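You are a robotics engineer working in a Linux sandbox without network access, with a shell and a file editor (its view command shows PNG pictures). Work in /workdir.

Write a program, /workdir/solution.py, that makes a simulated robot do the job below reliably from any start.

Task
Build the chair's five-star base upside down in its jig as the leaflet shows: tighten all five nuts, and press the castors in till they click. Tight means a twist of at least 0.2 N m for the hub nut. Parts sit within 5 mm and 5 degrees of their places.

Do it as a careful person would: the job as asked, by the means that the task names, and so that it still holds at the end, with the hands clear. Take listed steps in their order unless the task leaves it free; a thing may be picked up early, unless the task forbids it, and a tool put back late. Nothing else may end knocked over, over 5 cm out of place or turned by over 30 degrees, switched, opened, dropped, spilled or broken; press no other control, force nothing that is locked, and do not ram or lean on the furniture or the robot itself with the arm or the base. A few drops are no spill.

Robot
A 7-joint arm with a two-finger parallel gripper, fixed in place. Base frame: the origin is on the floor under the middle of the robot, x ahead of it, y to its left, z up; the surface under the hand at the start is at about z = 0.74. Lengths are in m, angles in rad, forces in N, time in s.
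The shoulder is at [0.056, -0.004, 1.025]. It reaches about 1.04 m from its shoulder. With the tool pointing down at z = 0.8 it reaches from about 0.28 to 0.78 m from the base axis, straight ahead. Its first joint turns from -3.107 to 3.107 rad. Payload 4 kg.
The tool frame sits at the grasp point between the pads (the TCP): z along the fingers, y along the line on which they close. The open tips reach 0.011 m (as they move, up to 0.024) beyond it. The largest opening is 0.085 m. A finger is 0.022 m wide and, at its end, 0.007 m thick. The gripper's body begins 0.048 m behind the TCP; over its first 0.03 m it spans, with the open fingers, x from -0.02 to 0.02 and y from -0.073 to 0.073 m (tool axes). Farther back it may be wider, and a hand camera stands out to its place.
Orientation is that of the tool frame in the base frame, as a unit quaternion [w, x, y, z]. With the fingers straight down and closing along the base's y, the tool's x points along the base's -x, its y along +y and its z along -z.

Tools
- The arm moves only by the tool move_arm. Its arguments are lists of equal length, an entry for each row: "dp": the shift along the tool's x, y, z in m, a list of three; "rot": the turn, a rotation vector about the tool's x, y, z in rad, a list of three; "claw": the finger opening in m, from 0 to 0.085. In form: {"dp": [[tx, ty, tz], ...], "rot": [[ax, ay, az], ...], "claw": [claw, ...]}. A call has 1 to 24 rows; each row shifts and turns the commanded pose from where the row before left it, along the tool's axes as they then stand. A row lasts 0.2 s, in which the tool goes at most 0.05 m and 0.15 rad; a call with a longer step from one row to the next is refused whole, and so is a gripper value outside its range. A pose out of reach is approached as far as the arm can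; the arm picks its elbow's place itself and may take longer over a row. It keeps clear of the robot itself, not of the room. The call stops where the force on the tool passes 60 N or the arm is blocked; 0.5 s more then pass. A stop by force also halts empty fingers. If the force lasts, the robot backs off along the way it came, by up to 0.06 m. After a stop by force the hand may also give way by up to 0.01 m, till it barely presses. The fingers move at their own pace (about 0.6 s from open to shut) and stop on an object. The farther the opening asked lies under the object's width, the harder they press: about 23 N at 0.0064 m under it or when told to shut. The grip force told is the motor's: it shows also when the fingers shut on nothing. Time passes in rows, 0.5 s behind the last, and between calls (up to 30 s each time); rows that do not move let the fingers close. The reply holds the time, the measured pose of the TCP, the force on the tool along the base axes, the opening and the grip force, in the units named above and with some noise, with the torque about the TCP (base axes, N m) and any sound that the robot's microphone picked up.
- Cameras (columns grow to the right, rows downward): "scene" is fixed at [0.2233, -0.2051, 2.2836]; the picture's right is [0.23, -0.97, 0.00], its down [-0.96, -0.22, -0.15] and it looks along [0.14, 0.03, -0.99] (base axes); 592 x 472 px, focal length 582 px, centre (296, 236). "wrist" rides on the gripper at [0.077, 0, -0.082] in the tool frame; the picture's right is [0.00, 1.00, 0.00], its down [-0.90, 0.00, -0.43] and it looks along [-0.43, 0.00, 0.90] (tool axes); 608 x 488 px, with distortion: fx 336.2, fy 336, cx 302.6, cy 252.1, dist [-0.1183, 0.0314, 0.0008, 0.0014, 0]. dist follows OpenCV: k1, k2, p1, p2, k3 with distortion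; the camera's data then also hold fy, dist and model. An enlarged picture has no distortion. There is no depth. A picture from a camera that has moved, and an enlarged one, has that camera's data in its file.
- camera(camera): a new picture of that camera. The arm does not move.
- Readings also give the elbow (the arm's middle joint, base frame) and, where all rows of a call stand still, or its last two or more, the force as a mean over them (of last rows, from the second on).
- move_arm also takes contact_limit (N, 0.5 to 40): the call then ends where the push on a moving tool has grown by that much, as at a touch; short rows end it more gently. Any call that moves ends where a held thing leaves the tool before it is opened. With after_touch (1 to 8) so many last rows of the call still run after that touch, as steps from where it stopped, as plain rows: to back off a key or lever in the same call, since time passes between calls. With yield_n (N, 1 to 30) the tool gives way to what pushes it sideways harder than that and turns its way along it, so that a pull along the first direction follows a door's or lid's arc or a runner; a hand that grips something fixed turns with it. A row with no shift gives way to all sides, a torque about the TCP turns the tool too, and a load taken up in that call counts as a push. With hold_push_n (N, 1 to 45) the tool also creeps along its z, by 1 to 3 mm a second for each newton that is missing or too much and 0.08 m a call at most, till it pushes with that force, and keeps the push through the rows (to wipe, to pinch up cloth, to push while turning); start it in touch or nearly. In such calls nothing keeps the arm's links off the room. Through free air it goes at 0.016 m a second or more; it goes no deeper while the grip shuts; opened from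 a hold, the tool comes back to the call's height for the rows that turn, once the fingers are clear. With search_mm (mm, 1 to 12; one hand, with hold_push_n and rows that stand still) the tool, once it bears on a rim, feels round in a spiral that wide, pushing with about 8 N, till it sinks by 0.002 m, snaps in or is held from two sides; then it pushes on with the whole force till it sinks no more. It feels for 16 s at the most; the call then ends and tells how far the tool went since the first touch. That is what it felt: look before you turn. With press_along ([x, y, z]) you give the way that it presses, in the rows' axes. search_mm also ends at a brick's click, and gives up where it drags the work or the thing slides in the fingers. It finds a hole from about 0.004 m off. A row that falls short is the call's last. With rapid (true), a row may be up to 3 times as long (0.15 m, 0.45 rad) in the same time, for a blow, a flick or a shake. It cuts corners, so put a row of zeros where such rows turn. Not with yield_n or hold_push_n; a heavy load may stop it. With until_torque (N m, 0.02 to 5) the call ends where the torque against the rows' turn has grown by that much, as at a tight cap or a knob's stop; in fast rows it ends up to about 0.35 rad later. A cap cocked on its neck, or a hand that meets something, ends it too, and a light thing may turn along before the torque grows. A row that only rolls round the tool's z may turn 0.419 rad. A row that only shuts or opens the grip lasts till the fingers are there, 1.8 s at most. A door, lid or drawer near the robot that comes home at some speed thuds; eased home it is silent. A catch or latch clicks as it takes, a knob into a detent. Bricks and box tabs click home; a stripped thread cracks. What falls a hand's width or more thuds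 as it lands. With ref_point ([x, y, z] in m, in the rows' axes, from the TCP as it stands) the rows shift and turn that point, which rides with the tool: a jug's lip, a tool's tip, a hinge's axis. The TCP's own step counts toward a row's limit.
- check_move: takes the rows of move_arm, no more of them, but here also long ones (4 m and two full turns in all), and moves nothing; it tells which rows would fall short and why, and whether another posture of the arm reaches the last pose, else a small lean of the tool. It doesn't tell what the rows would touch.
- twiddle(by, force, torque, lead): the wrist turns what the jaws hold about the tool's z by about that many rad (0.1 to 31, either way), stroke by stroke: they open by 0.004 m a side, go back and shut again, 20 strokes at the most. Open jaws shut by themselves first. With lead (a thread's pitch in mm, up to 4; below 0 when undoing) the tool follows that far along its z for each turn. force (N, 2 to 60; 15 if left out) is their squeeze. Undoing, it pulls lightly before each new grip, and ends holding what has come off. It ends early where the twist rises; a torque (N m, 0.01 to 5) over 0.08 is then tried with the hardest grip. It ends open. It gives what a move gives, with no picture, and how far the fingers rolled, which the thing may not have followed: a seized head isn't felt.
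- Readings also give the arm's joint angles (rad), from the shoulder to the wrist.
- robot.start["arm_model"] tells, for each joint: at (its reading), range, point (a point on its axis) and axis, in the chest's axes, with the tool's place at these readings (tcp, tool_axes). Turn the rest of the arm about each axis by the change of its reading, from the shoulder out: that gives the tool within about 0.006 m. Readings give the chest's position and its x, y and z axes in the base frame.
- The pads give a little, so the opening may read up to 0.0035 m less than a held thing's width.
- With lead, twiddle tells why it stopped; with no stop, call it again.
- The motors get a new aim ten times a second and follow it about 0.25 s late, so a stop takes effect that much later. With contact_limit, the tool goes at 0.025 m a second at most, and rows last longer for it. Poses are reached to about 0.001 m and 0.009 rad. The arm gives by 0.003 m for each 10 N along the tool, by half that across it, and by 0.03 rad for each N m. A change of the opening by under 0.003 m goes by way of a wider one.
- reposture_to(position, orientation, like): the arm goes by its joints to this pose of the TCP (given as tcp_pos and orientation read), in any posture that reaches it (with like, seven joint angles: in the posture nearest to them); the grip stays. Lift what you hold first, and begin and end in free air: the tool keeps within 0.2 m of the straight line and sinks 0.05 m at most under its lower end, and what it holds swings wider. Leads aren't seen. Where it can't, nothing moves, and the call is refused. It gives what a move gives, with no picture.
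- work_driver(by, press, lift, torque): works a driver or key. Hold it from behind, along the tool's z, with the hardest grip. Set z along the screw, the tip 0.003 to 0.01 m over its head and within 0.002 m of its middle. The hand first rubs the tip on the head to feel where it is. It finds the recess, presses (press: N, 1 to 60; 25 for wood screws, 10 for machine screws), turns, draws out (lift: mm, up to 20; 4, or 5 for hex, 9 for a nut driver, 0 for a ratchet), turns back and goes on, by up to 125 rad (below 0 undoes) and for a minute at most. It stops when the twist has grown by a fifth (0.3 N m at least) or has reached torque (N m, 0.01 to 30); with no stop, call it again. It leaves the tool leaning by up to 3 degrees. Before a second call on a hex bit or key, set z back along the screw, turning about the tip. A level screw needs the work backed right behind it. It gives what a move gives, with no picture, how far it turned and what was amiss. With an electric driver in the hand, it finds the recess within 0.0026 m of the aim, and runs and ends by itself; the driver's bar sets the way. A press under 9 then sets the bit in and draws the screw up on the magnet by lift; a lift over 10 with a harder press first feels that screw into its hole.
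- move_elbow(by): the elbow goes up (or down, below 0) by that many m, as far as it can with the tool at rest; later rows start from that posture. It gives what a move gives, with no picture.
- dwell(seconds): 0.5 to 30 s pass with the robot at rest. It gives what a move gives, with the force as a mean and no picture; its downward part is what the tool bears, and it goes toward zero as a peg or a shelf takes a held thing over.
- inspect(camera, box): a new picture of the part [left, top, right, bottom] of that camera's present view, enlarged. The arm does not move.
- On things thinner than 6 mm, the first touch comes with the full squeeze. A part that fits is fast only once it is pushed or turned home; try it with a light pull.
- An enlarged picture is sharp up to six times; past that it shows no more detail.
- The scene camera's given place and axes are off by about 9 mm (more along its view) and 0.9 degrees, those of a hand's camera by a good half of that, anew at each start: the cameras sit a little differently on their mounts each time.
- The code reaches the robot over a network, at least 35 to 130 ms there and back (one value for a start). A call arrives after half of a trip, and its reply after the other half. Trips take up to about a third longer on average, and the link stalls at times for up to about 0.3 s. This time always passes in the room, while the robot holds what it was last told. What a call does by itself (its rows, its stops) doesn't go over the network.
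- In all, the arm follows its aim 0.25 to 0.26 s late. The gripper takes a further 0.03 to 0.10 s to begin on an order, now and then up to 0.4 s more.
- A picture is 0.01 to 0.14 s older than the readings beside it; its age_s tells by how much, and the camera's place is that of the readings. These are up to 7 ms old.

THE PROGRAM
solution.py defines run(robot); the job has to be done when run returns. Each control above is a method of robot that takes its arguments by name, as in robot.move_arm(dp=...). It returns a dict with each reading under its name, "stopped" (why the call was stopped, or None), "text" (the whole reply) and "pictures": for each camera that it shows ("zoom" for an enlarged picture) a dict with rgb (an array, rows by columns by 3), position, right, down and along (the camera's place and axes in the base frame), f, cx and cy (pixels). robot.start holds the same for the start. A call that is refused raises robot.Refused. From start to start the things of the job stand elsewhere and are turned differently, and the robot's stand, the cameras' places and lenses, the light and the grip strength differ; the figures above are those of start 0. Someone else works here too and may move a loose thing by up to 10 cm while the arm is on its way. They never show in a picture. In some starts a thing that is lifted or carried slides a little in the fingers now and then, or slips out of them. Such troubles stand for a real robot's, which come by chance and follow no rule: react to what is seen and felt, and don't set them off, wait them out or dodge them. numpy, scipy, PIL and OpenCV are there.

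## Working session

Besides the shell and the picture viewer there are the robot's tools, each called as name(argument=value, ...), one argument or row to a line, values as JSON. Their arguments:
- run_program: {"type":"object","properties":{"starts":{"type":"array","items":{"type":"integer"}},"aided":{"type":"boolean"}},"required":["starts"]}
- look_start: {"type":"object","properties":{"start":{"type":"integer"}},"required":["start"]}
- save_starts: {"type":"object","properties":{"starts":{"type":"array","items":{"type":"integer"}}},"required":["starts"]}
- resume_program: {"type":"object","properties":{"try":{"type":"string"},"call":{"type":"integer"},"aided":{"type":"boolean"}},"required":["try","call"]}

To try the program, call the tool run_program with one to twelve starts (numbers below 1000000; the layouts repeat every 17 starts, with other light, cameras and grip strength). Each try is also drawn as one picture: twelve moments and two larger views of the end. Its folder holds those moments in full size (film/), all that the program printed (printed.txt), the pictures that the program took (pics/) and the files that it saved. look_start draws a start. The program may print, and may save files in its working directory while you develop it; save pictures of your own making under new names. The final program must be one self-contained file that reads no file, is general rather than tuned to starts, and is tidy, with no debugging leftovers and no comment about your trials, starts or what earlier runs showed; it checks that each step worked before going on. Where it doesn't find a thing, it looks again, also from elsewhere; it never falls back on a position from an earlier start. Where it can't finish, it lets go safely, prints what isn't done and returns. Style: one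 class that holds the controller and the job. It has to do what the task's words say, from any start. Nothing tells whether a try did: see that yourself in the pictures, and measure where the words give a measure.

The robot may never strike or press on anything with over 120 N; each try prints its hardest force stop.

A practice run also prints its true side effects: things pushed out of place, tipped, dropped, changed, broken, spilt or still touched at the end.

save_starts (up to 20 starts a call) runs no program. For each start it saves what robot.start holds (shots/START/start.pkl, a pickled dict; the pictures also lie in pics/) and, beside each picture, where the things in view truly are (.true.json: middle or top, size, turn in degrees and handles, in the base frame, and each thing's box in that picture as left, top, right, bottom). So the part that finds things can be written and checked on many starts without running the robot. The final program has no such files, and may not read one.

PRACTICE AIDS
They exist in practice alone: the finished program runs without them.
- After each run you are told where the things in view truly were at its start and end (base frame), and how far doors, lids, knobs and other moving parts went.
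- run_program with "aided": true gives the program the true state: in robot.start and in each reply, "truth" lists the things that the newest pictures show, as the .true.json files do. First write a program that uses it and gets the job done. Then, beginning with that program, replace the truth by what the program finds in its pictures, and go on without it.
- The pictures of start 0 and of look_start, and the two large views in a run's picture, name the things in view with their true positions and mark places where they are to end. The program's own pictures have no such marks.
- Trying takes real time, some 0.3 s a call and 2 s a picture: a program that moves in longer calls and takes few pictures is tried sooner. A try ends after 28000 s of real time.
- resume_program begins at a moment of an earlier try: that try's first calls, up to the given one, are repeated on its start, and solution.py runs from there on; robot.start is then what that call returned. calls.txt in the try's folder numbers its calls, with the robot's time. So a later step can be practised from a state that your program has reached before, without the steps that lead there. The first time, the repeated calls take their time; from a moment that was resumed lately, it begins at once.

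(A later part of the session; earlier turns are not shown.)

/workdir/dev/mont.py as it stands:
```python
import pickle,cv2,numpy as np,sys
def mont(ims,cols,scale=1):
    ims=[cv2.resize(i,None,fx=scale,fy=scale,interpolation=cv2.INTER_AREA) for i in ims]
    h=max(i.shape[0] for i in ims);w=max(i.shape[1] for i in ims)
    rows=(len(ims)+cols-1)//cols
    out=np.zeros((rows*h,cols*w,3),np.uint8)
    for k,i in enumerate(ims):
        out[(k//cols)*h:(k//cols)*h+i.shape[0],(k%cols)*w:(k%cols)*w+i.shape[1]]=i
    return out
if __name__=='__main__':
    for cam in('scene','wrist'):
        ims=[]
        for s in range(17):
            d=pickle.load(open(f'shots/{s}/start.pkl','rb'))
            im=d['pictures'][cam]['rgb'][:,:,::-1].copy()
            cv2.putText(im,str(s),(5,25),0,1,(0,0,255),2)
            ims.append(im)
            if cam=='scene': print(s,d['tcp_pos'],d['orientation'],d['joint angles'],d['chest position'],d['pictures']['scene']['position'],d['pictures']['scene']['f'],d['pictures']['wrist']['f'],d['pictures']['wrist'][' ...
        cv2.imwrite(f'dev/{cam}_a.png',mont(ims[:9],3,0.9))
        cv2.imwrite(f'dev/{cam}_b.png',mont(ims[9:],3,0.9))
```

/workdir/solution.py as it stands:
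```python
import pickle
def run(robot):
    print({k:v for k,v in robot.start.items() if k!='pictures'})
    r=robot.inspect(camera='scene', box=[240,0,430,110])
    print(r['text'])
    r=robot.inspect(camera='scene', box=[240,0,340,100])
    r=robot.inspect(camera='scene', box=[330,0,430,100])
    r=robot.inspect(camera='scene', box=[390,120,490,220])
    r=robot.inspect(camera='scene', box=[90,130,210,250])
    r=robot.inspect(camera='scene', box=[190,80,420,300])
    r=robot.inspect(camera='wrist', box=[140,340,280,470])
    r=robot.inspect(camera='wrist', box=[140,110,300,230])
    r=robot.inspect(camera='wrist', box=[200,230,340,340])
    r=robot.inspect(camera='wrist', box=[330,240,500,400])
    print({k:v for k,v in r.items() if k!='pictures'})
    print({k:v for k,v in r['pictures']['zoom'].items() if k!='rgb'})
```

View /workdir/dev/scene_a.png

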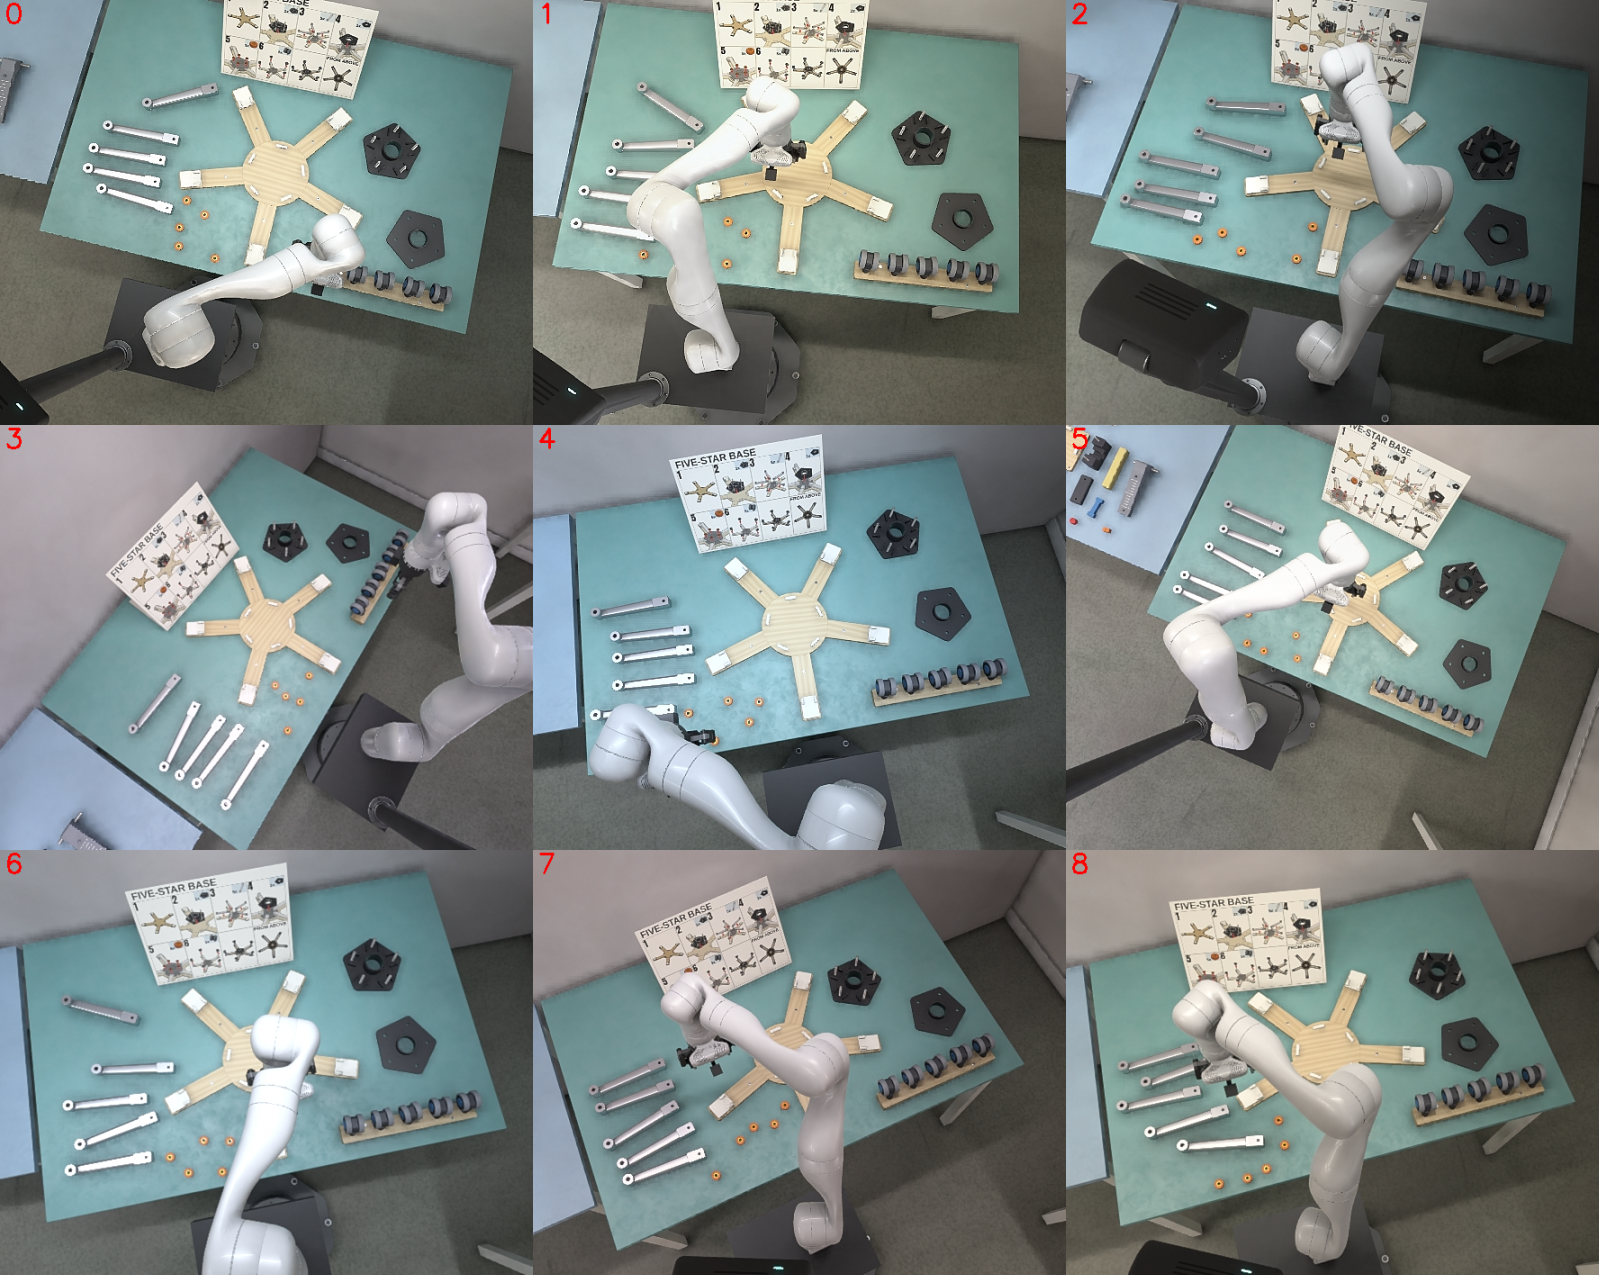

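View /workdir/dev/scene_b.png

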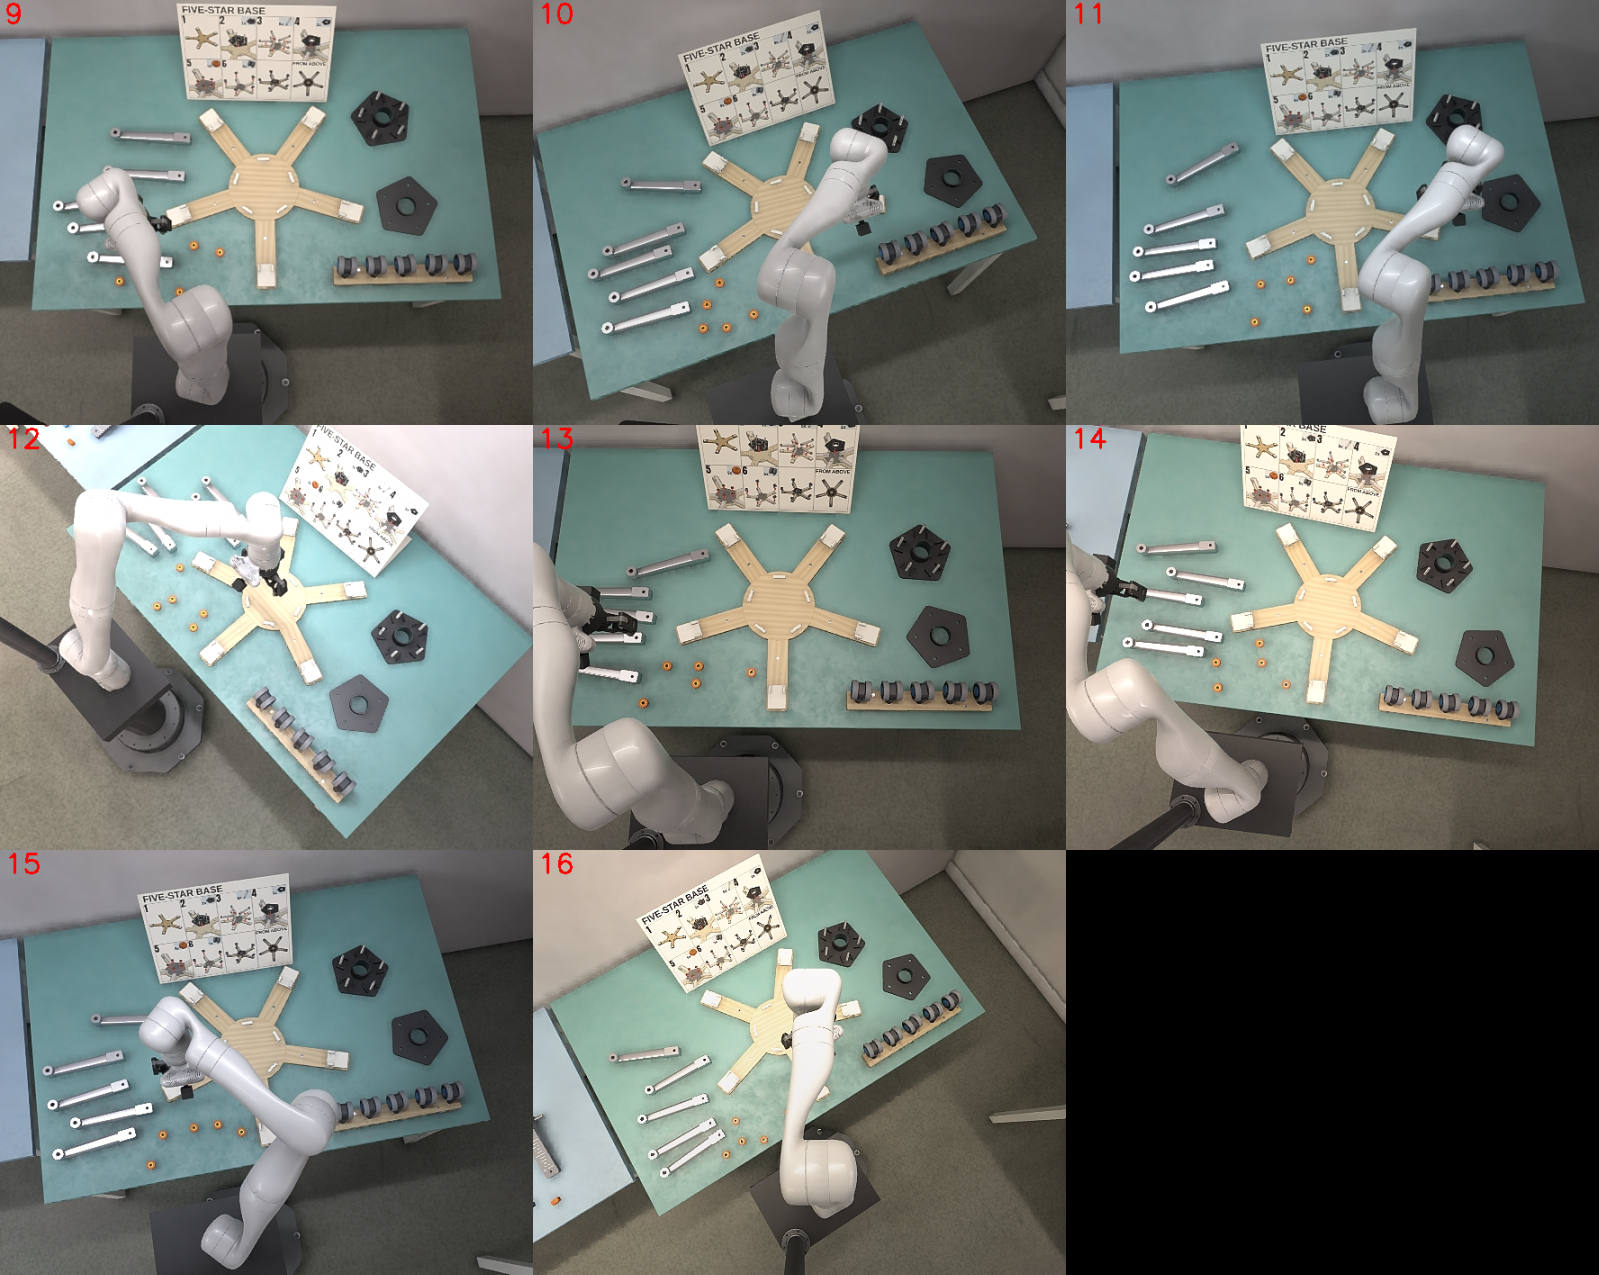

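```bash
cd /workdir; cat > dev/truths.py <<'EOF'
import json,pickle
for s in range(17):
    t=json.load(open(f'shots/{s}/pics/000_scene.true.json'))['things']
    d={}
    for x in t: d.setdefault(x['name'],[]).append(x)
    print('--',s)
    for k,v in d.items():
        print('  ',k,set(tuple(x['size']) for x in v),' '.join(f"({x['centre'][0]:.3f},{x['centre'][1]:.3f},{x['centre'][2]:.3f},{x['yaw']:.0f})" for x in v))
EOF
python3 dev/truths.py
```

```text
-- 0
   base hub {(0.176, 0.17, 0.059)} (0.717,-0.482,0.769,-51)
   clamp plate {(0.176, 0.17, 0.022)} (0.473,-0.608,0.751,-92)
   chair leg {(0.234, 0.03, 0.038)} (0.397,0.238,0.759,87) (0.457,0.294,0.759,92) (0.522,0.296,0.759,93) (0.597,0.274,0.759,92) (0.738,0.190,0.759,117)
   hub nut {(0.026, 0.026, 0.014)} (0.282,-0.036,0.747,-74) (0.431,0.090,0.747,-83) (0.292,0.078,0.747,-107) (0.401,0.026,0.747,-83) (0.346,0.090,0.747,-101)
   twin castor {(0.054, 0.052, 0.088)} (0.330,-0.367,0.791,-5) (0.330,-0.445,0.791,0) (0.330,-0.523,0.791,5) (0.330,-0.607,0.791,-5)
-- 1
   base hub {(0.176, 0.17, 0.059)} (0.714,-0.505,0.769,-118)
   clamp plate {(0.176, 0.17, 0.022)} (0.483,-0.634,0.751,-85)
   chair leg {(0.234, 0.03, 0.038)} (0.353,0.340,0.759,87) (0.448,0.337,0.759,87) (0.521,0.273,0.759,91) (0.614,0.270,0.759,97) (0.737,0.243,0.759,60)
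   hub nut {(0.026, 0.026, 0.014)} (0.413,0.030,0.747,-100) (0.293,0.018,0.747,-126) (0.384,-0.025,0.747,-101) (0.394,0.162,0.747,-69) (0.296,0.251,0.747,-78)
   twin castor {(0.054, 0.052, 0.088)} (0.330,-0.367,0.791,-5) (0.330,-0.445,0.791,0) (0.330,-0.523,0.791,5) (0.330,-0.607,0.791,-5)
-- 2
   base hub {(0.176, 0.17, 0.059)} (0.723,-0.332,0.769,-113)
   clamp plate {(0.176, 0.17, 0.022)} (0.485,-0.383,0.751,-99)
   chair leg {(0.234, 0.03, 0.038)} (0.369,0.531,0.759,87) (0.424,0.507,0.759,90) (0.511,0.524,0.759,88) (0.606,0.396,0.759,84) (0.734,0.390,0.759,97)
   hub nut {(0.026, 0.026, 0.014)} (0.311,0.136,0.747,-96) (0.409,0.113,0.747,-83) (0.301,0.286,0.747,-58) (0.341,0.351,0.747,-74) (0.308,0.412,0.747,-67)
   twin castor {(0.054, 0.052, 0.088)} (0.330,-0.167,0.791,-5) (0.330,-0.245,0.791,0) (0.330,-0.323,0.791,5) (0.330,-0.407,0.791,-5)
-- 3
   base hub {(0.176, 0.17, 0.059)} (0.699,-0.484,0.769,-72)
   clamp plate {(0.176, 0.17, 0.022)} (0.481,-0.608,0.751,-96)
   chair leg {(0.234, 0.03, 0.038)} (0.362,0.307,0.759,89) (0.464,0.307,0.759,85) (0.527,0.317,0.759,87) (0.603,0.325,0.759,99) (0.736,0.287,0.759,86)
   hub nut {(0.026, 0.026, 0.014)} (0.354,-0.073,0.747,-100) (0.384,0.030,0.747,-67) (0.434,0.018,0.747,-88) (0.334,0.020,0.747,-68) (0.320,0.122,0.747,-114)
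   twin castor {(0.054, 0.052, 0.088)} (0.330,-0.367,0.791,-5) (0.330,-0.445,0.791,0) (0.330,-0.523,0.791,5) (0.330,-0.607,0.791,-5)
-- 4
   base hub {(0.176, 0.17, 0.059)} (0.813,-0.327,0.769,-53)
   clamp plate {(0.176, 0.17, 0.022)} (0.528,-0.405,0.751,-91)
   chair leg {(0.234, 0.03, 0.038)} (0.390,0.550,0.759,84) (0.467,0.484,0.759,86) (0.551,0.479,0.759,87) (0.615,0.481,0.759,86) (0.708,0.535,0.759,91)
   hub nut {(0.026, 0.026, 0.014)} (0.378,0.282,0.747,-100) (0.359,0.194,0.747,-120) (0.307,0.230,0.747,-129) (0.272,0.335,0.747,-96) (0.362,0.399,0.747,-80)
   twin castor {(0.054, 0.052, 0.088)} (0.330,-0.167,0.791,-5) (0.330,-0.245,0.791,0) (0.330,-0.323,0.791,5) (0.330,-0.407,0.791,-5)
-- 5
   base hub {(0.176, 0.17, 0.059)} (0.771,-0.504,0.769,-58)
   clamp plate {(0.176, 0.17, 0.022)} (0.513,-0.626,0.751,-85)
   chair leg {(0.234, 0.03, 0.038)} (0.356,0.315,0.759,89) (0.414,0.314,0.759,90) (0.529,0.279,0.759,84) (0.619,0.259,0.759,91) (0.704,0.281,0.759,88)
   hub nut {(0.026, 0.026, 0.014)} (0.300,-0.059,0.747,-70) (0.373,-0.023,0.747,-90) (0.377,0.164,0.747,-124) (0.279,0.059,0.747,-111) (0.281,0.124,0.747,-111)
   twin castor {(0.054, 0.052, 0.088)} (0.330,-0.367,0.791,-5) (0.330,-0.445,0.791,0) (0.330,-0.523,0.791,5) (0.330,-0.607,0.791,-5)
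-- 6
   base hub {(0.176, 0.17, 0.059)} (0.781,-0.450,0.769,-66)
   clamp plate {(0.176, 0.17, 0.022)} (0.520,-0.483,0.751,-75)
   chair leg {(0.234, 0.03, 0.038)} (0.360,0.404,0.759,88) (0.444,0.373,0.759,100) (0.530,0.393,0.759,84) (0.611,0.305,0.759,80) (0.807,0.378,0.759,63)
   hub nut {(0.026, 0.026, 0.014)} (0.373,0.142,0.747,-89) (0.356,0.071,0.747,-78) (0.278,0.106,0.747,-91) (0.346,0.241,0.747,-100) (0.294,0.198,0.747,-94)
   twin castor {(0.054, 0.052, 0.088)} (0.330,-0.267,0.791,-5) (0.330,-0.345,0.791,0) (0.330,-0.423,0.791,5) (0.330,-0.507,0.791,-5)
-- 7
   base hub {(0.176, 0.17, 0.059)} (0.705,-0.451,0.769,-87)
   clamp plate {(0.176, 0.17, 0.022)} (0.499,-0.644,0.751,-92)
   chair leg {(0.234, 0.03, 0.038)} (0.393,0.304,0.759,86) (0.459,0.306,0.759,96) (0.535,0.326,0.759,99) (0.626,0.316,0.759,86) (0.695,0.317,0.759,91)
   hub nut {(0.026, 0.026, 0.014)} (0.379,0.083,0.747,-114) (0.422,-0.077,0.747,-68) (0.382,-0.026,0.747,-59) (0.399,0.033,0.747,-71) (0.314,0.183,0.747,-126)
   twin castor {(0.054, 0.052, 0.088)} (0.330,-0.367,0.791,-5) (0.330,-0.445,0.791,0) (0.330,-0.523,0.791,5) (0.330,-0.607,0.791,-5)
-- 8
   base hub {(0.176, 0.17, 0.059)} (0.736,-0.555,0.769,-108)
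   clamp plate {(0.176, 0.17, 0.022)} (0.485,-0.566,0.751,-91)
   chair leg {(0.234, 0.03, 0.038)} (0.380,0.200,0.759,79) (0.466,0.278,0.759,93) (0.552,0.343,0.759,87) (0.621,0.269,0.759,96) (0.681,0.325,0.759,92)
   hub nut {(0.026, 0.026, 0.014)} (0.407,0.033,0.747,-117) (0.334,0.033,0.747,-72) (0.283,0.096,0.747,-84) (0.272,0.151,0.747,-82) (0.277,0.227,0.747,-100)
   twin castor {(0.054, 0.052, 0.088)} (0.330,-0.367,0.791,-5) (0.330,-0.445,0.791,0) (0.330,-0.523,0.791,5) (0.330,-0.607,0.791,-5)
-- 9
   base hub {(0.176, 0.17, 0.059)} (0.772,-0.503,0.769,-117)
   clamp plate {(0.176, 0.17, 0.022)} (0.501,-0.559,0.751,-66)
   chair leg {(0.234, 0.03, 0.038)} (0.369,0.224,0.759,85) (0.468,0.284,0.759,93) (0.539,0.330,0.759,97) (0.618,0.193,0.759,85) (0.735,0.178,0.759,85)
   hub nut {(0.026, 0.026, 0.014)} (0.409,0.051,0.747,-76) (0.387,-0.021,0.747,-57) (0.279,0.089,0.747,-93) (0.280,0.045,0.747,-101) (0.312,0.257,0.747,-87)
   twin castor {(0.054, 0.052, 0.088)} (0.330,-0.367,0.791,-5) (0.330,-0.445,0.791,0) (0.330,-0.523,0.791,5) (0.330,-0.607,0.791,-5)
-- 10
   base hub {(0.176, 0.17, 0.059)} (0.715,-0.514,0.769,-75)
   clamp plate {(0.176, 0.17, 0.022)} (0.486,-0.645,0.751,-102)
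   chair leg {(0.234, 0.03, 0.038)} (0.390,0.307,0.759,86) (0.472,0.272,0.759,90) (0.555,0.312,0.759,90) (0.609,0.261,0.759,90) (0.760,0.173,0.759,68)
   hub nut {(0.026, 0.026, 0.014)} (0.422,0.096,0.747,-76) (0.374,0.146,0.747,-74) (0.306,0.035,0.747,-109) (0.297,0.114,0.747,-91) (0.316,0.174,0.747,-75)
   twin castor {(0.054, 0.052, 0.088)} (0.330,-0.367,0.791,-5) (0.330,-0.445,0.791,0) (0.330,-0.523,0.791,5) (0.330,-0.607,0.791,-5)
-- 11
   base hub {(0.176, 0.17, 0.059)} (0.818,-0.330,0.769,-112)
   clamp plate {(0.176, 0.17, 0.022)} (0.543,-0.444,0.751,-82)
   chair leg {(0.234, 0.03, 0.038)} (0.372,0.499,0.759,100) (0.449,0.540,0.759,93) (0.515,0.530,0.759,91) (0.595,0.501,0.759,101) (0.762,0.442,0.759,114)
   hub nut {(0.026, 0.026, 0.014)} (0.390,0.212,0.747,-125) (0.442,0.150,0.747,-86) (0.304,0.173,0.747,-123) (0.285,0.321,0.747,-57) (0.388,0.297,0.747,-63)
   twin castor {(0.054, 0.052, 0.088)} (0.330,-0.167,0.791,-5) (0.330,-0.245,0.791,0) (0.330,-0.323,0.791,5) (0.330,-0.407,0.791,-5)
-- 12
   base hub {(0.176, 0.17, 0.059)} (0.770,-0.510,0.769,-72)
   clamp plate {(0.176, 0.17, 0.022)} (0.525,-0.564,0.751,-85)
   chair leg {(0.234, 0.03, 0.038)} (0.383,0.337,0.759,99) (0.461,0.309,0.759,85) (0.526,0.347,0.759,87) (0.618,0.179,0.759,87) (0.685,0.204,0.759,87)
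   hub nut {(0.026, 0.026, 0.014)} (0.381,-0.036,0.747,-74) (0.427,0.134,0.747,-60) (0.328,-0.049,0.747,-69) (0.340,0.067,0.747,-96) (0.289,0.081,0.747,-55)
   twin castor {(0.054, 0.052, 0.088)} (0.330,-0.367,0.791,-5) (0.330,-0.445,0.791,0) (0.330,-0.523,0.791,5) (0.330,-0.607,0.791,-5)
-- 13
   base hub {(0.176, 0.17, 0.059)} (0.730,-0.559,0.769,-58)
   clamp plate {(0.176, 0.17, 0.022)} (0.485,-0.597,0.751,-106)
   chair leg {(0.234, 0.03, 0.038)} (0.383,0.335,0.759,81) (0.474,0.335,0.759,90) (0.544,0.309,0.759,84) (0.606,0.327,0.759,89) (0.692,0.165,0.759,106)
   hub nut {(0.026, 0.026, 0.014)} (0.385,-0.079,0.747,-86) (0.354,0.068,0.747,-91) (0.401,0.150,0.747,-100) (0.401,0.064,0.747,-81) (0.300,0.206,0.747,-71)
   twin castor {(0.054, 0.052, 0.088)} (0.330,-0.367,0.791,-5) (0.330,-0.445,0.791,0) (0.330,-0.523,0.791,5) (0.330,-0.607,0.791,-5)
-- 14
   base hub {(0.176, 0.17, 0.059)} (0.748,-0.491,0.769,-73)
   clamp plate {(0.176, 0.17, 0.022)} (0.479,-0.637,0.751,-83)
   chair leg {(0.234, 0.03, 0.038)} (0.388,0.305,0.759,90) (0.442,0.260,0.759,88) (0.544,0.338,0.759,88) (0.608,0.222,0.759,87) (0.694,0.326,0.759,101)
   hub nut {(0.026, 0.026, 0.014)} (0.327,-0.060,0.747,-112) (0.381,0.020,0.747,-71) (0.365,0.153,0.747,-77) (0.438,0.035,0.747,-118) (0.293,0.136,0.747,-83)
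   twin castor {(0.054, 0.052, 0.088)} (0.330,-0.367,0.791,-5) (0.330,-0.445,0.791,0) (0.330,-0.523,0.791,5) (0.330,-0.607,0.791,-5)
-- 15
   base hub {(0.176, 0.17, 0.059)} (0.759,-0.530,0.769,-72)
   clamp plate {(0.176, 0.17, 0.022)} (0.517,-0.654,0.751,-84)
   chair leg {(0.234, 0.03, 0.038)} (0.375,0.336,0.759,96) (0.447,0.280,0.759,92) (0.520,0.340,0.759,97) (0.617,0.345,0.759,93) (0.730,0.193,0.759,81)
   hub nut {(0.026, 0.026, 0.014)} (0.336,-0.075,0.747,-86) (0.369,-0.012,0.747,-84) (0.369,0.148,0.747,-126) (0.373,0.057,0.747,-128) (0.290,0.192,0.747,-73)
   twin castor {(0.054, 0.052, 0.088)} (0.330,-0.367,0.791,-5) (0.330,-0.445,0.791,0) (0.330,-0.523,0.791,5) (0.330,-0.607,0.791,-5)
-- 16
   base hub {(0.176, 0.17, 0.059)} (0.717,-0.498,0.769,-101)
   clamp plate {(0.176, 0.17, 0.022)} (0.491,-0.627,0.751,-106)
   chair leg {(0.234, 0.03, 0.038)} (0.353,0.307,0.759,93) (0.411,0.313,0.759,87) (0.512,0.293,0.759,77) (0.604,0.227,0.759,88) (0.725,0.290,0.759,65)
   hub nut {(0.026, 0.026, 0.014)} (0.304,-0.023,0.747,-87) (0.372,0.140,0.747,-77) (0.271,0.092,0.747,-87) (0.304,0.155,0.747,-63) (0.294,0.220,0.747,-65)
   twin castor {(0.054, 0.052, 0.088)} (0.330,-0.367,0.791,-5) (0.330,-0.445,0.791,0) (0.330,-0.523,0.791,5) (0.330,-0.607,0.791,-5)
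```

View /workdir/dev/wrist_a.png

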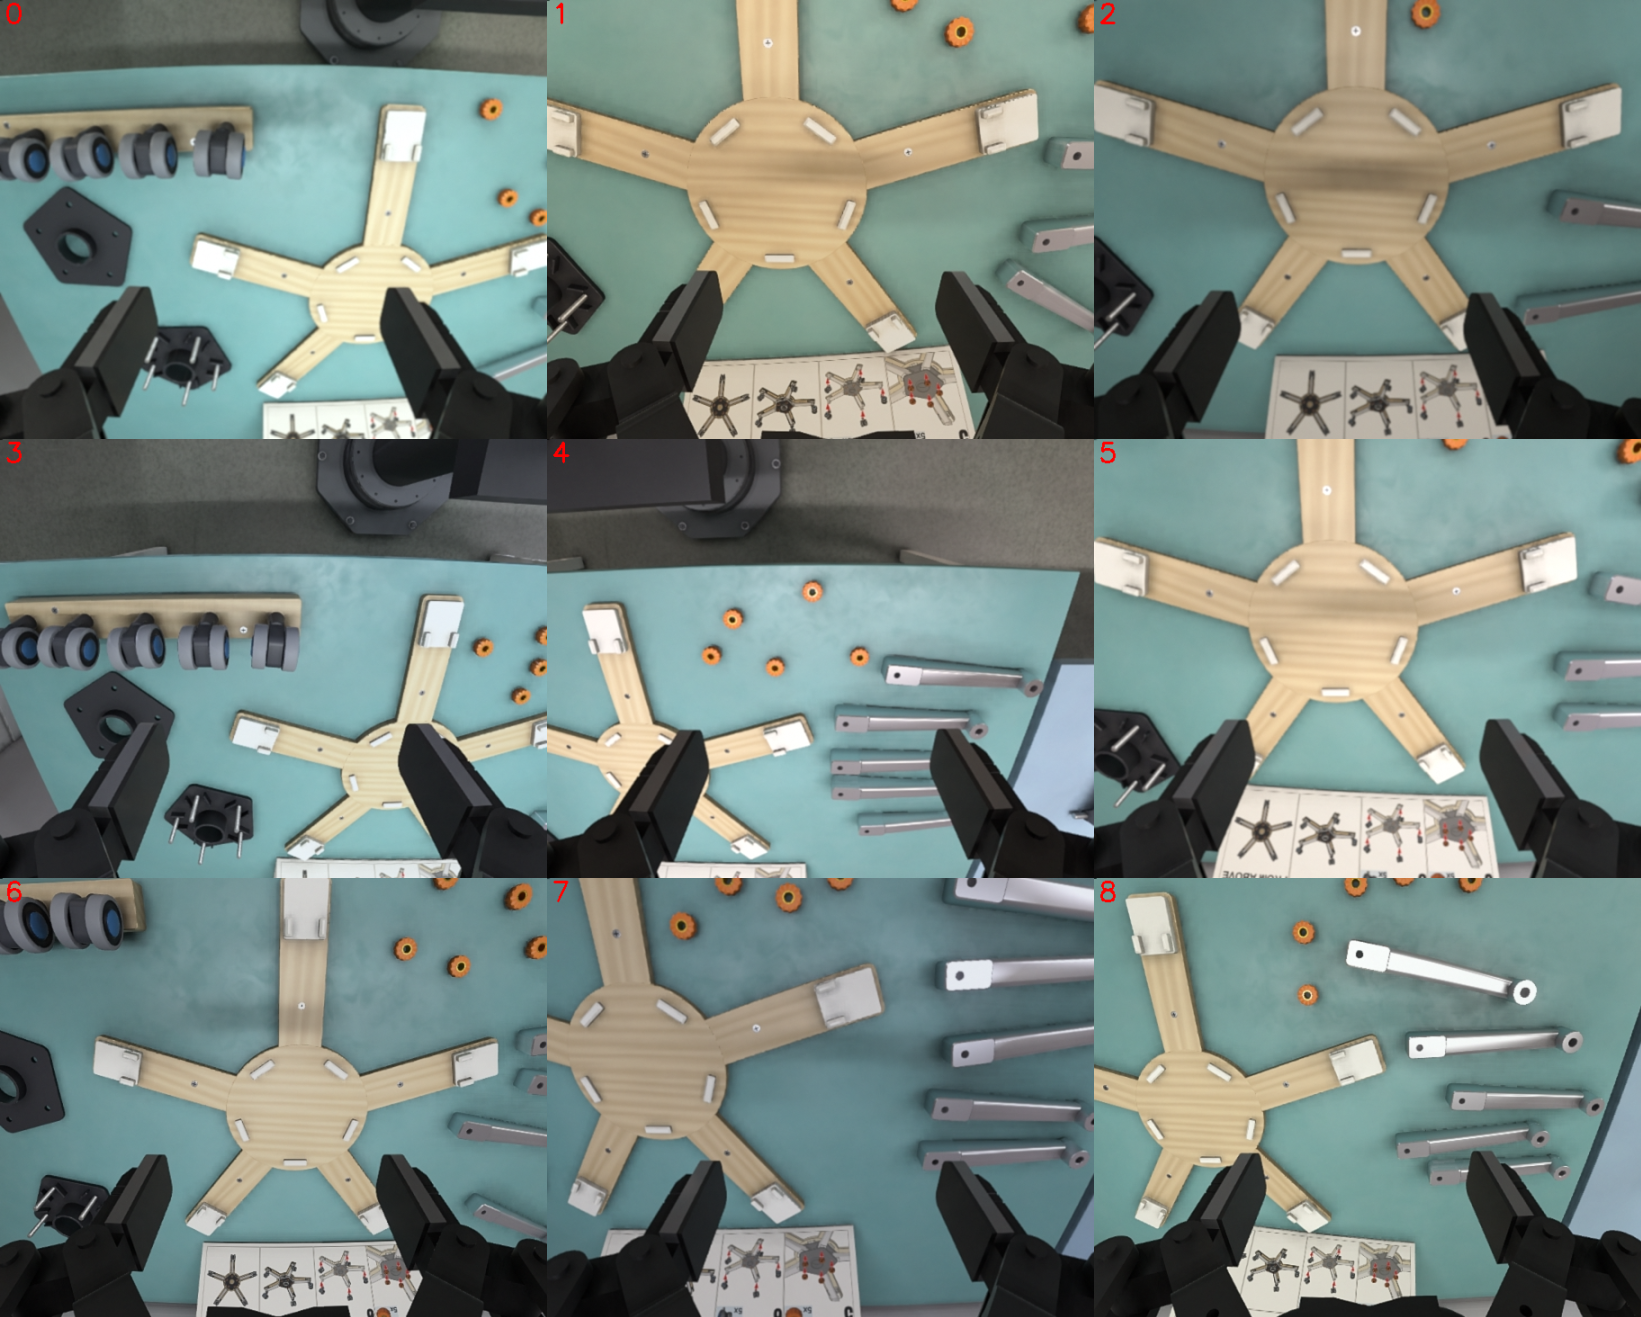

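```bash
cd /workdir; cat > dev/base0.py <<'EOF'
import numpy as np, pickle, time
from scipy.spatial.transform import Rotation as Rot
def qR(q): return Rot.from_quat([q[1],q[2],q[3],q[0]]).as_matrix()
def Rz(a): return Rot.from_rotvec([0,0,a]).as_matrix()
def Ry(a): return Rot.from_rotvec([0,a,0]).as_matrix()
def Rx(a): return Rot.from_rotvec([a,0,0]).as_matrix()
DOWN=np.diag([-1.,1,-1])
def tool(yaw,lean=0): return Rz(yaw)@Ry(-lean)@DOWN
class B:
    def __init__(s,robot):
        s.r=robot; s.claw=0.085; s.shots=[]; s.upd(robot.start)
    def upd(s,r):
        s.last=r
        if 'tcp_pos' in r:
            s.p=np.array(r['tcp_pos']); s.R=qR(r['orientation']); s.q=np.array(r['joint angles'])
        return r
    def rows(s,p,R,step=0.045,astep=0.14):
        rv=Rot.from_matrix(s.R.T@R).as_rotvec(); d=np.array(p)-s.p
        n=max(1,int(np.ceil(max(np.linalg.norm(d)/step,np.linalg.norm(rv)/astep))))
        dp=[];Rk=s.R.copy();dR=Rot.from_rotvec(rv/n).as_matrix()
        for k in range(n):
            dp.append((Rk.T@d/n).tolist());Rk=Rk@dR
        return dp,[(rv/n).tolist()]*n
    def go(s,p,R,step=0.045,astep=0.14,**kw):
        dp,rot=s.rows(p,R,step,astep)
        for i in range(0,len(dp),24):
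            t=time.time()
            r=s.upd(s.r.move_arm(dp=dp[i:i+24],rot=rot[i:i+24],claw=[s.claw]*len(dp[i:i+24]),**kw))
        e=Rot.from_matrix(R@s.R.T).as_rotvec()
        print('go',np.round(p,4),'err',np.round((s.p-p)*1000,1),np.round(e,4),'t',r['t'],'F',r['force'],'T',r['wrist_torque'],'w',r['width'],'q',s.q,r['stopped'],list(r.get('pictures',{})),round(time.time()-t,2))
        return r
    def shot(s,tag,boxes=()):
        t=time.time()
        r=s.r.camera(camera='wrist')
        d=dict(r['pictures']['wrist']); d.update(tag=tag,p=s.p.copy(),R=s.R.copy(),q=s.q.copy(),truth=r.get('truth'))
        s.shots.append(d)
        if len(s.shots)==1: print(r['text'],[k for k in r],{k:v for k,v in d.items() if k not in('rgb','truth')},time.time()-t)
        for b in boxes:
            z=dict(s.r.inspect(camera='wrist',box=b)['pictures']['zoom']); z.update(tag=tag+'_z',p=s.p.copy(),R=s.R.copy(),q=s.q.copy())
            s.shots.append(z)
    def save(s): pickle.dump(s.shots,open('shots.pkl','wb'))
EOF
cat dev/base0.py > solution.py; cat >> solution.py <<'EOF'
def run(robot):
    b=B(robot)
    r=b.go([0.50,-0.16,1.0],tool(0)); print(r['text'])
    b.shot('j0')
    b.go([0.50,-0.16,1.0],tool(0))
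    b.go([0.50,-0.16,1.0],tool(0))
    r=b.upd(robot.dwell(seconds=1)); print(r['text'])
    for k,(yaw,lean) in enumerate([(0,0),(0.8,0),(1.6,0),(2.4,0),(1.6,-.4),(0.8,-.4),(0,-.4),(-.8,0.2),(0,0.3)]):
        R=tool(yaw,lean)
        along=R@np.array([-0.43,0,0.903]); cam=np.array([0.56,-0.16,0.75])-along*0.33
        b.go(cam-R@np.array([0.077,0,-0.082]),R)
        b.shot('jig%d'%k)
    R=tool(0,0.6); b.go([0.68,-0.14,0.93],R); b.shot('leaf',[[0,0,304,244],[304,0,608,244],[152,122,456,366]])
    dp,rot=b.rows([0.717,-0.482,0.8],tool(0),step=1,astep=1)
    r=robot.check_move(dp=dp,rot=rot,claw=[0.085]*len(dp)); print({k:v for k,v in r.items() if k!='truth'})
    b.save()
EOF
```

```text
(no output)
```

run_program(
  starts=[0],
)

```text
start 0: the program ran to its end; ended at 28 s after 29 calls; force stops 0; side effects: none; picture: runs/003_start0/film.png
truly, at the start (base frame, m): base hub middle [0.717, -0.482, 0.769], turned -51.0 degrees; clamp plate middle [0.473, -0.608, 0.751], turned -92.0 degrees; chair leg middle [0.397, 0.238, 0.759], turned 87.0 degrees; chair leg middle [0.457, 0.294, 0.759], turned 92.0 degrees; chair leg middle [0.522, 0.296, 0.759], turned 93.0 degrees; chair leg middle [0.597, 0.274, 0.759], turned 92.0 degrees; chair leg middle [0.738, 0.19, 0.759], turned 117.0 degrees; hub nut middle [0.282, -0.036, 0.747], turned -74.0 degrees; twin castor middle [0.33, -0.367, 0.791], turned -5.0 degrees; hub nut middle [0.431, 0.09, 0.747], turned -83.0 degrees; twin castor middle [0.33, -0.445, 0.791], turned 0.0 degrees; hub nut middle [0.292, 0.078, 0.747], turned -107.0 degrees; twin castor middle [0.33, -0.523, 0.791], turned 5.0 degrees; hub nut middle [0.401, 0.026, 0.747], turned -83.0 degrees; twin castor middle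 [0.33, -0.607, 0.791], turned -5.0 degrees; hub nut middle [0.346, 0.09, 0.747], turned -101.0 degrees
truly, at the end (base frame, m): base hub middle [0.717, -0.482, 0.769], turned -51.0 degrees; clamp plate middle [0.473, -0.608, 0.751], turned -92.0 degrees; chair leg middle [0.397, 0.238, 0.759], turned 87.0 degrees; chair leg middle [0.457, 0.294, 0.759], turned 92.0 degrees; chair leg middle [0.522, 0.296, 0.759], turned 93.0 degrees; chair leg middle [0.597, 0.274, 0.759], turned 92.0 degrees; chair leg middle [0.738, 0.19, 0.759], turned 117.0 degrees; hub nut middle [0.282, -0.036, 0.747], turned -74.0 degrees; twin castor middle [0.33, -0.367, 0.791], turned -5.0 degrees; hub nut middle [0.431, 0.09, 0.747], turned -83.0 degrees; twin castor middle [0.33, -0.445, 0.791], turned 0.0 degrees; twin castor middle [0.33, -0.523, 0.791], turned 5.0 degrees; hub nut middle [0.401, 0.026, 0.747], turned -83.0 degrees; twin castor middle [0.33, -0.607, 0.791], turned -5.0 degrees; twin castor middle [0.33, -0.685, 0.791], turned 0.0 degrees; leaflet middle [0.95, -0.116, 0.873], turned -89.0 degrees
[0.0, 0.0, 1.0]]
go [ 0.4951 -0.16    0.966 ] err [-0.4 -0.9  0.4] [0. 0. 0.] t 7.7 F [0.5, 0.7, 0.5] T [0.01, 0.01, -0.01] w 0.0851 q [-0.426  0.44  -0.099  1.56   0.047  1.143 -2.827] None [] 0.6
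go [ 0.5148 -0.2066  0.966 ] err [ 1.1  0.4 -1.4] [-0.0029 -0.0034 -0.0056] t 9.7 F [1.0, -0.9, -0.5] T [0.01, 0.02, -0.01] w 0.0851 q [-0.599  0.541 -0.278  1.419  0.15   1.206 -2.033] None [] 1.17
go [ 0.5619 -0.2249  0.966 ] err [ 0.4 -1.   0.6] [-0.0014 -0.0014 -0.0019] t 11.6 F [0.4, -0.1, -0.3] T [-0.06, 0.05, -0.01] w 0.0851 q [-0.658  0.681 -0.454  1.206  0.29   1.319 -1.319] None [] 1.14
go [ 0.6079 -0.2038  0.966 ] err [-0.4  1.5  1.1] [0.0033 0.003  0.0038] t 13.6 F [-0.2, -0.3, -0.4] T [0.0, 0.0, 0.02] w 0.0851 q [-0.627  0.791 -0.618  1.054  0.435  1.41  -0.654] None [] 1.15
go [ 0.5593 -0.1357  0.9742] err [-0.6 -0.   1.1] [0.     0.0019 0.0029] t 16.0 F [0.8, -0.5, 0.2] T [0.03, -0.01, 0.01] w 0.0851 q [-0.23   0.545 -0.316  1.466  0.602  1.225 -1.82 ] None [] 1.51
go [ 0.577  -0.1425  0.9742] err [-0.1 -0.7 -1.9] [-0.0036  0.0003 -0.0026] t 18.0 F [-0.8, -0.6, 0.2] T [-0.01, -0.01, 0.01] w 0.0851 q [-0.161  0.787 -0.145  0.998  0.396  1.634 -2.325] None [] 1.11
go [ 0.5843 -0.16    0.9742] err [ 0.9 -1.2  0.1] [ 0.0055 -0.0007  0.007 ] t 20.1 F [-0.4, -0.3, -0.5] T [0.02, 0.0, 0.01] w 0.0851 q [-0.246  0.99  -0.003  0.569  0.108  1.97  -2.882] None [] 1.1
go [ 0.4858 -0.0836  0.9488] err [-1.7  1.4  0.5] [ 0.0002  0.0042 -0.0034] t 22.7 F [-0.3, 0.1, 0.3] T [-0.03, 0.02, -0.03] w 0.0851 q [ 0.831  0.654  1.473  1.899 -0.712  1.052 -3.061] None [] 1.38
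go [ 0.4342 -0.16    0.9372] err [ 1.6 -0.1 -0.6] [-0.004  -0.0009 -0.0006] t 24.7 F [0.4, -0.2, 0.5] T [0.0, -0.03, -0.04] w 0.0851 q [ 0.304  0.302  1.03   2.091 -0.672  0.764 -2.   ] None [] 1.17
go [ 0.68 -0.14  0.93] err [ 1.3  0.7 -2. ] [ 0.0006 -0.0096 -0.0019] t 26.7 F [0.8, 0.1, 0.6] T [-0.02, 0.05, -0.03] w 0.0851 q [ 0.157  0.641  0.723  1.7   -1.166  0.648 -1.92 ] None [] 1.42
{'stopped': None, 'text': 'would fall short: row 1 (row 1: joint 4 at its end (1 is at the shoulder); short by 0.08 m and 0.122 rad; no clear posture reaches the last pose from here; it does with the tool turned by [-0.367, -0.367, 0.0] rad about the base axes)', 'would fall short': 'row 1 (row 1: joint 4 at its end (1 is at the shoulder); short by 0.08 m and 0.122 rad; no clear posture reaches the last pose from here; it does with the tool turned by [-0.367, -0.367, 0.0] rad about the base axes)', 'pictures': {}}
```

```bash
cd /workdir; cat runs/003_start0/printed.txt | head -60 | cut -c1-900; ls runs/003_start0 runs/003_start0/pics; cat > dev/show.py <<'EOF'
import sys,glob,cv2
sys.path.insert(0,'dev')
from mont import mont
# show.py out cols scale files...
cv2.imwrite(sys.argv[1],mont([cv2.imread(f) for f in sys.argv[4:]],int(sys.argv[2]),float(sys.argv[3])))
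EOF
python3 dev/show.py dev/v.png 3 0.8 $(ls runs/003_start0/pics/*wrist.png | sed -n 3,11p)
```

```text
go [ 0.5  -0.16  1.  ] err [-2.   0.8  1.3] [0. 0. 0.] t 2.6 F [0.2, 0.0, 0.4] T [0.03, -0.01, -0.02] w 0.0851 q [-0.405  0.414 -0.079  1.48   0.033  1.248 -2.82 ] None [] 1.46
t: 2.6
tcp_pos: [0.498, -0.1592, 1.0013]
orientation: [0.0, 0.0, 1.0, 0.0]
force: [0.2, 0.0, 0.4]
wrist_torque: [0.03, -0.01, -0.02]
width: 0.0851
grip_force: 0.0
joint angles: [-0.405, 0.414, -0.079, 1.48, 0.033, 1.248, -2.82]
elbow: [0.2124, -0.0715, 1.4116]
joints allow a turn about the tool's z of: [0.349, -6.283]
chest position: [-0.0, 0.0001, 1.0247]
chest axes: [[1.0, 0.0, 0.0], [0.0, 1.0, 0.0], [0.0, 0.0, 1.0]]
taken ['stopped', 'text', 'taken', 'pictures'] {'position': array([ 0.4221, -0.1591,  1.0841]), 'right': array([-2.2e-03,  1.0e+00,  4.0e-04]), 'down': array([0.9029, 0.0018, 0.4298]), 'along': array([ 0.4298,  0.0013, -0.9029]), 'f': 336.2, 'cx': 302.6, 'cy': 252.1, 'fy': 336.0, 'dist': array([-0.1183,  0.0314,  0.0008,  0.0014,  0.    ]), 'model': 'radial', 'age_s': 0.085, 'tag': 'j0', 'p': array([ 0.498 , -0.1592,  1.0013]), 'R': array([[-1.,  0.,  0.],
       [ 0.,  1.,  0.],
       [ 0.,  0., -1.]]), 'q': array([-0.405,  0.414, -0.079,  1.48 ,  0.033,  1.248, -2.82 ])} 1.2401435375213623
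go [ 0.5  -0.16  1.  ] err [ 0.9  0.4 -0.6] [0. 0. 0.] t 4.3 F [0.0, -0.8, -0.3] T [0.01, -0.03, -0.01] w 0.0851 q [-0.424  0.422 -0.11   1.475  0.049  1.246 -2.834] None [] 0.82
go [ 0.5  -0.16  1.  ] err [-0.1 -0.9 -0.8] [0. 0. 0.] t 5.1 F [-0.1, 0.1, -0.2] T [0.0, -0.03, 0.0] w 0.0851 q [-0.428  0.422 -0.11   1.477  0.047  1.246 -2.831] None [] 0.76
t: 6.8
tcp_pos: [0.4999, -0.1608, 0.9993]
orientation: [0.0, 0.0, 1.0, 0.0]
force: [-0.4, -0.7, 0.1]
mean force: [0.09, -0.05, 0.1]
wrist_torque: [0.02, -0.01, 0.05]
width: 0.0851
grip_force: 0.1
joint angles: [-0.426, 0.422, -0.11, 1.477, 0.047, 1.246, -2.831]
elbow: [0.2154, -0.0747, 1.4054]
chest position: [-0.0, 0.0001, 1.0247]
chest axes: [[1.0, 0.0, 0.0], [0.0, 1.0, 0.0], [0.0, 0.0, 1.0]]
go [ 0.4951 -0.16    0.966 ] err [-0.4 -0.9  0.4] [0. 0. 0.] t 7.7 F [0.5, 0.7, 0.5] T [0.01, 0.01, -0.01] w 0.0851 q [-0.426  0.44  -0.099  1.56   0.047  1.143 -2.827] None [] 0.6
go [ 0.5148 -0.2066  0.966 ] err [ 1.1  0.4 -1.4] [-0.0029 -0.0034 -0.0056] t 9.7 F [1.0, -0.9, -0.5] T [0.01, 0.02, -0.01] w 0.0851 q [-0.599  0.541 -0.278  1.419  0.15   1.206 -2.033] None [] 1.17
go [ 0.5619 -0.2249  0.966 ] err [ 0.4 -1.   0.6] [-0.0014 -0.0014 -0.0019] t 11.6 F [0.4, -0.1, -0.3] T [-0.06, 0.05, -0.01] w 0.0851 q [-0.658  0.681 -0.454  1.206  0.29   1.319 -1.319] None [] 1.14
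go [ 0.6079 -0.2038  0.966 ] err [-0.4  1.5  1.1] [0.0033 0.003  0.0038] t 13.6 F [-0.2, -0.3, -0.4] T [0.0, 0.0, 0.02] w 0.0851 q [-0.627  0.791 -0.618  1.054  0.435  1.41  -0.654] None [] 1.15
go [ 0.5593 -0.1357  0.9742] err [-0.6 -0.   1.1] [0.     0.0019 0.0029] t 16.0 F [0.8, -0.5, 0.2] T [0.03, -0.01, 0.01] w 0.0851 q [-0.23   0.545 -0.316  1.466  0.602  1.225 -1.82 ] None [] 1.51
go [ 0.577  -0.1425  0.9742] err [-0.1 -0.7 -1.9] [-0.0036  0.0003 -0.0026] t 18.0 F [-0.8, -0.6, 0.2] T [-0.01, -0.01, 0.01] w 0.0851 q [-0.161  0.787 -0.145  0.998  0.396  1.634 -2.325] None [] 1.11
go [ 0.5843 -0.16    0.9742] err [ 0.9 -1.2  0.1] [ 0.0055 -0.0007  0.007 ] t 20.1 F [-0.4, -0.3, -0.5] T [0.02, 0.0, 0.01] w 0.0851 q [-0.246  0.99  -0.003  0.569  0.108  1.97  -2.882] None [] 1.1
go [ 0.4858 -0.0836  0.9488] err [-1.7  1.4  0.5] [ 0.0002  0.0042 -0.0034] t 22.7 F [-0.3, 0.1, 0.3] T [-0.03, 0.02, -0.03] w 0.0851 q [ 0.831  0.654  1.473  1.899 -0.712  1.052 -3.061] None [] 1.38
go [ 0.4342 -0.16    0.9372] err [ 1.6 -0.1 -0.6] [-0.004  -0.0009 -0.0006] t 24.7 F [0.4, -0.2, 0.5] T [0.0, -0.03, -0.04] w 0.0851 q [ 0.304  0.302  1.03   2.091 -0.672  0.764 -2.   ] None [] 1.17
go [ 0.68 -0.14  0.93] err [ 1.3  0.7 -2. ] [ 0.0006 -0.0096 -0.0019] t 26.7 F [0.8, 0.1, 0.6] T [-0.02, 0.05, -0.03] w 0.0851 q [ 0.157  0.641  0.723  1.7   -1.166  0.648 -1.92 ] None [] 1.42
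{'stopped': None, 'text': 'would fall short: row 1 (row 1: joint 4 at its end (1 is at the shoulder); short by 0.08 m and 0.122 rad; no clear posture reaches the last pose from here; it does with the tool turned by [-0.367, -0.367, 0.0] rad about the base axes)', 'would fall short': 'row 1 (row 1: joint 4 at its end (1 is at the shoulder); short by 0.08 m and 0.122 rad; no clear posture reaches the last pose from here; it does with the tool turned by [-0.367, -0.367, 0.0] rad about the base axes)', 'pictures': {}}
runs/003_start0:
calls.txt
film
film.png
pics
printed.txt
shots.pkl
solution.py

runs/003_start0/pics:
000_scene.json
000_scene.png
000_wrist.json
000_wrist.png
002_wrist.json
002_wrist.png
008_wrist.json
008_wrist.png
010_wrist.json
010_wrist.png
013_wrist.json
013_wrist.png
015_wrist.json
015_wrist.png
017_wrist.json
017_wrist.png
020_wrist.json
020_wrist.png
022_wrist.json
022_wrist.png
024_wrist.json
024_wrist.png
027_wrist.json
027_wrist.png
029_wrist.json
029_wrist.png
030_zoom.json
030_zoom.png
031_zoom.json
031_zoom.png
032_zoom.json
032_zoom.png
```

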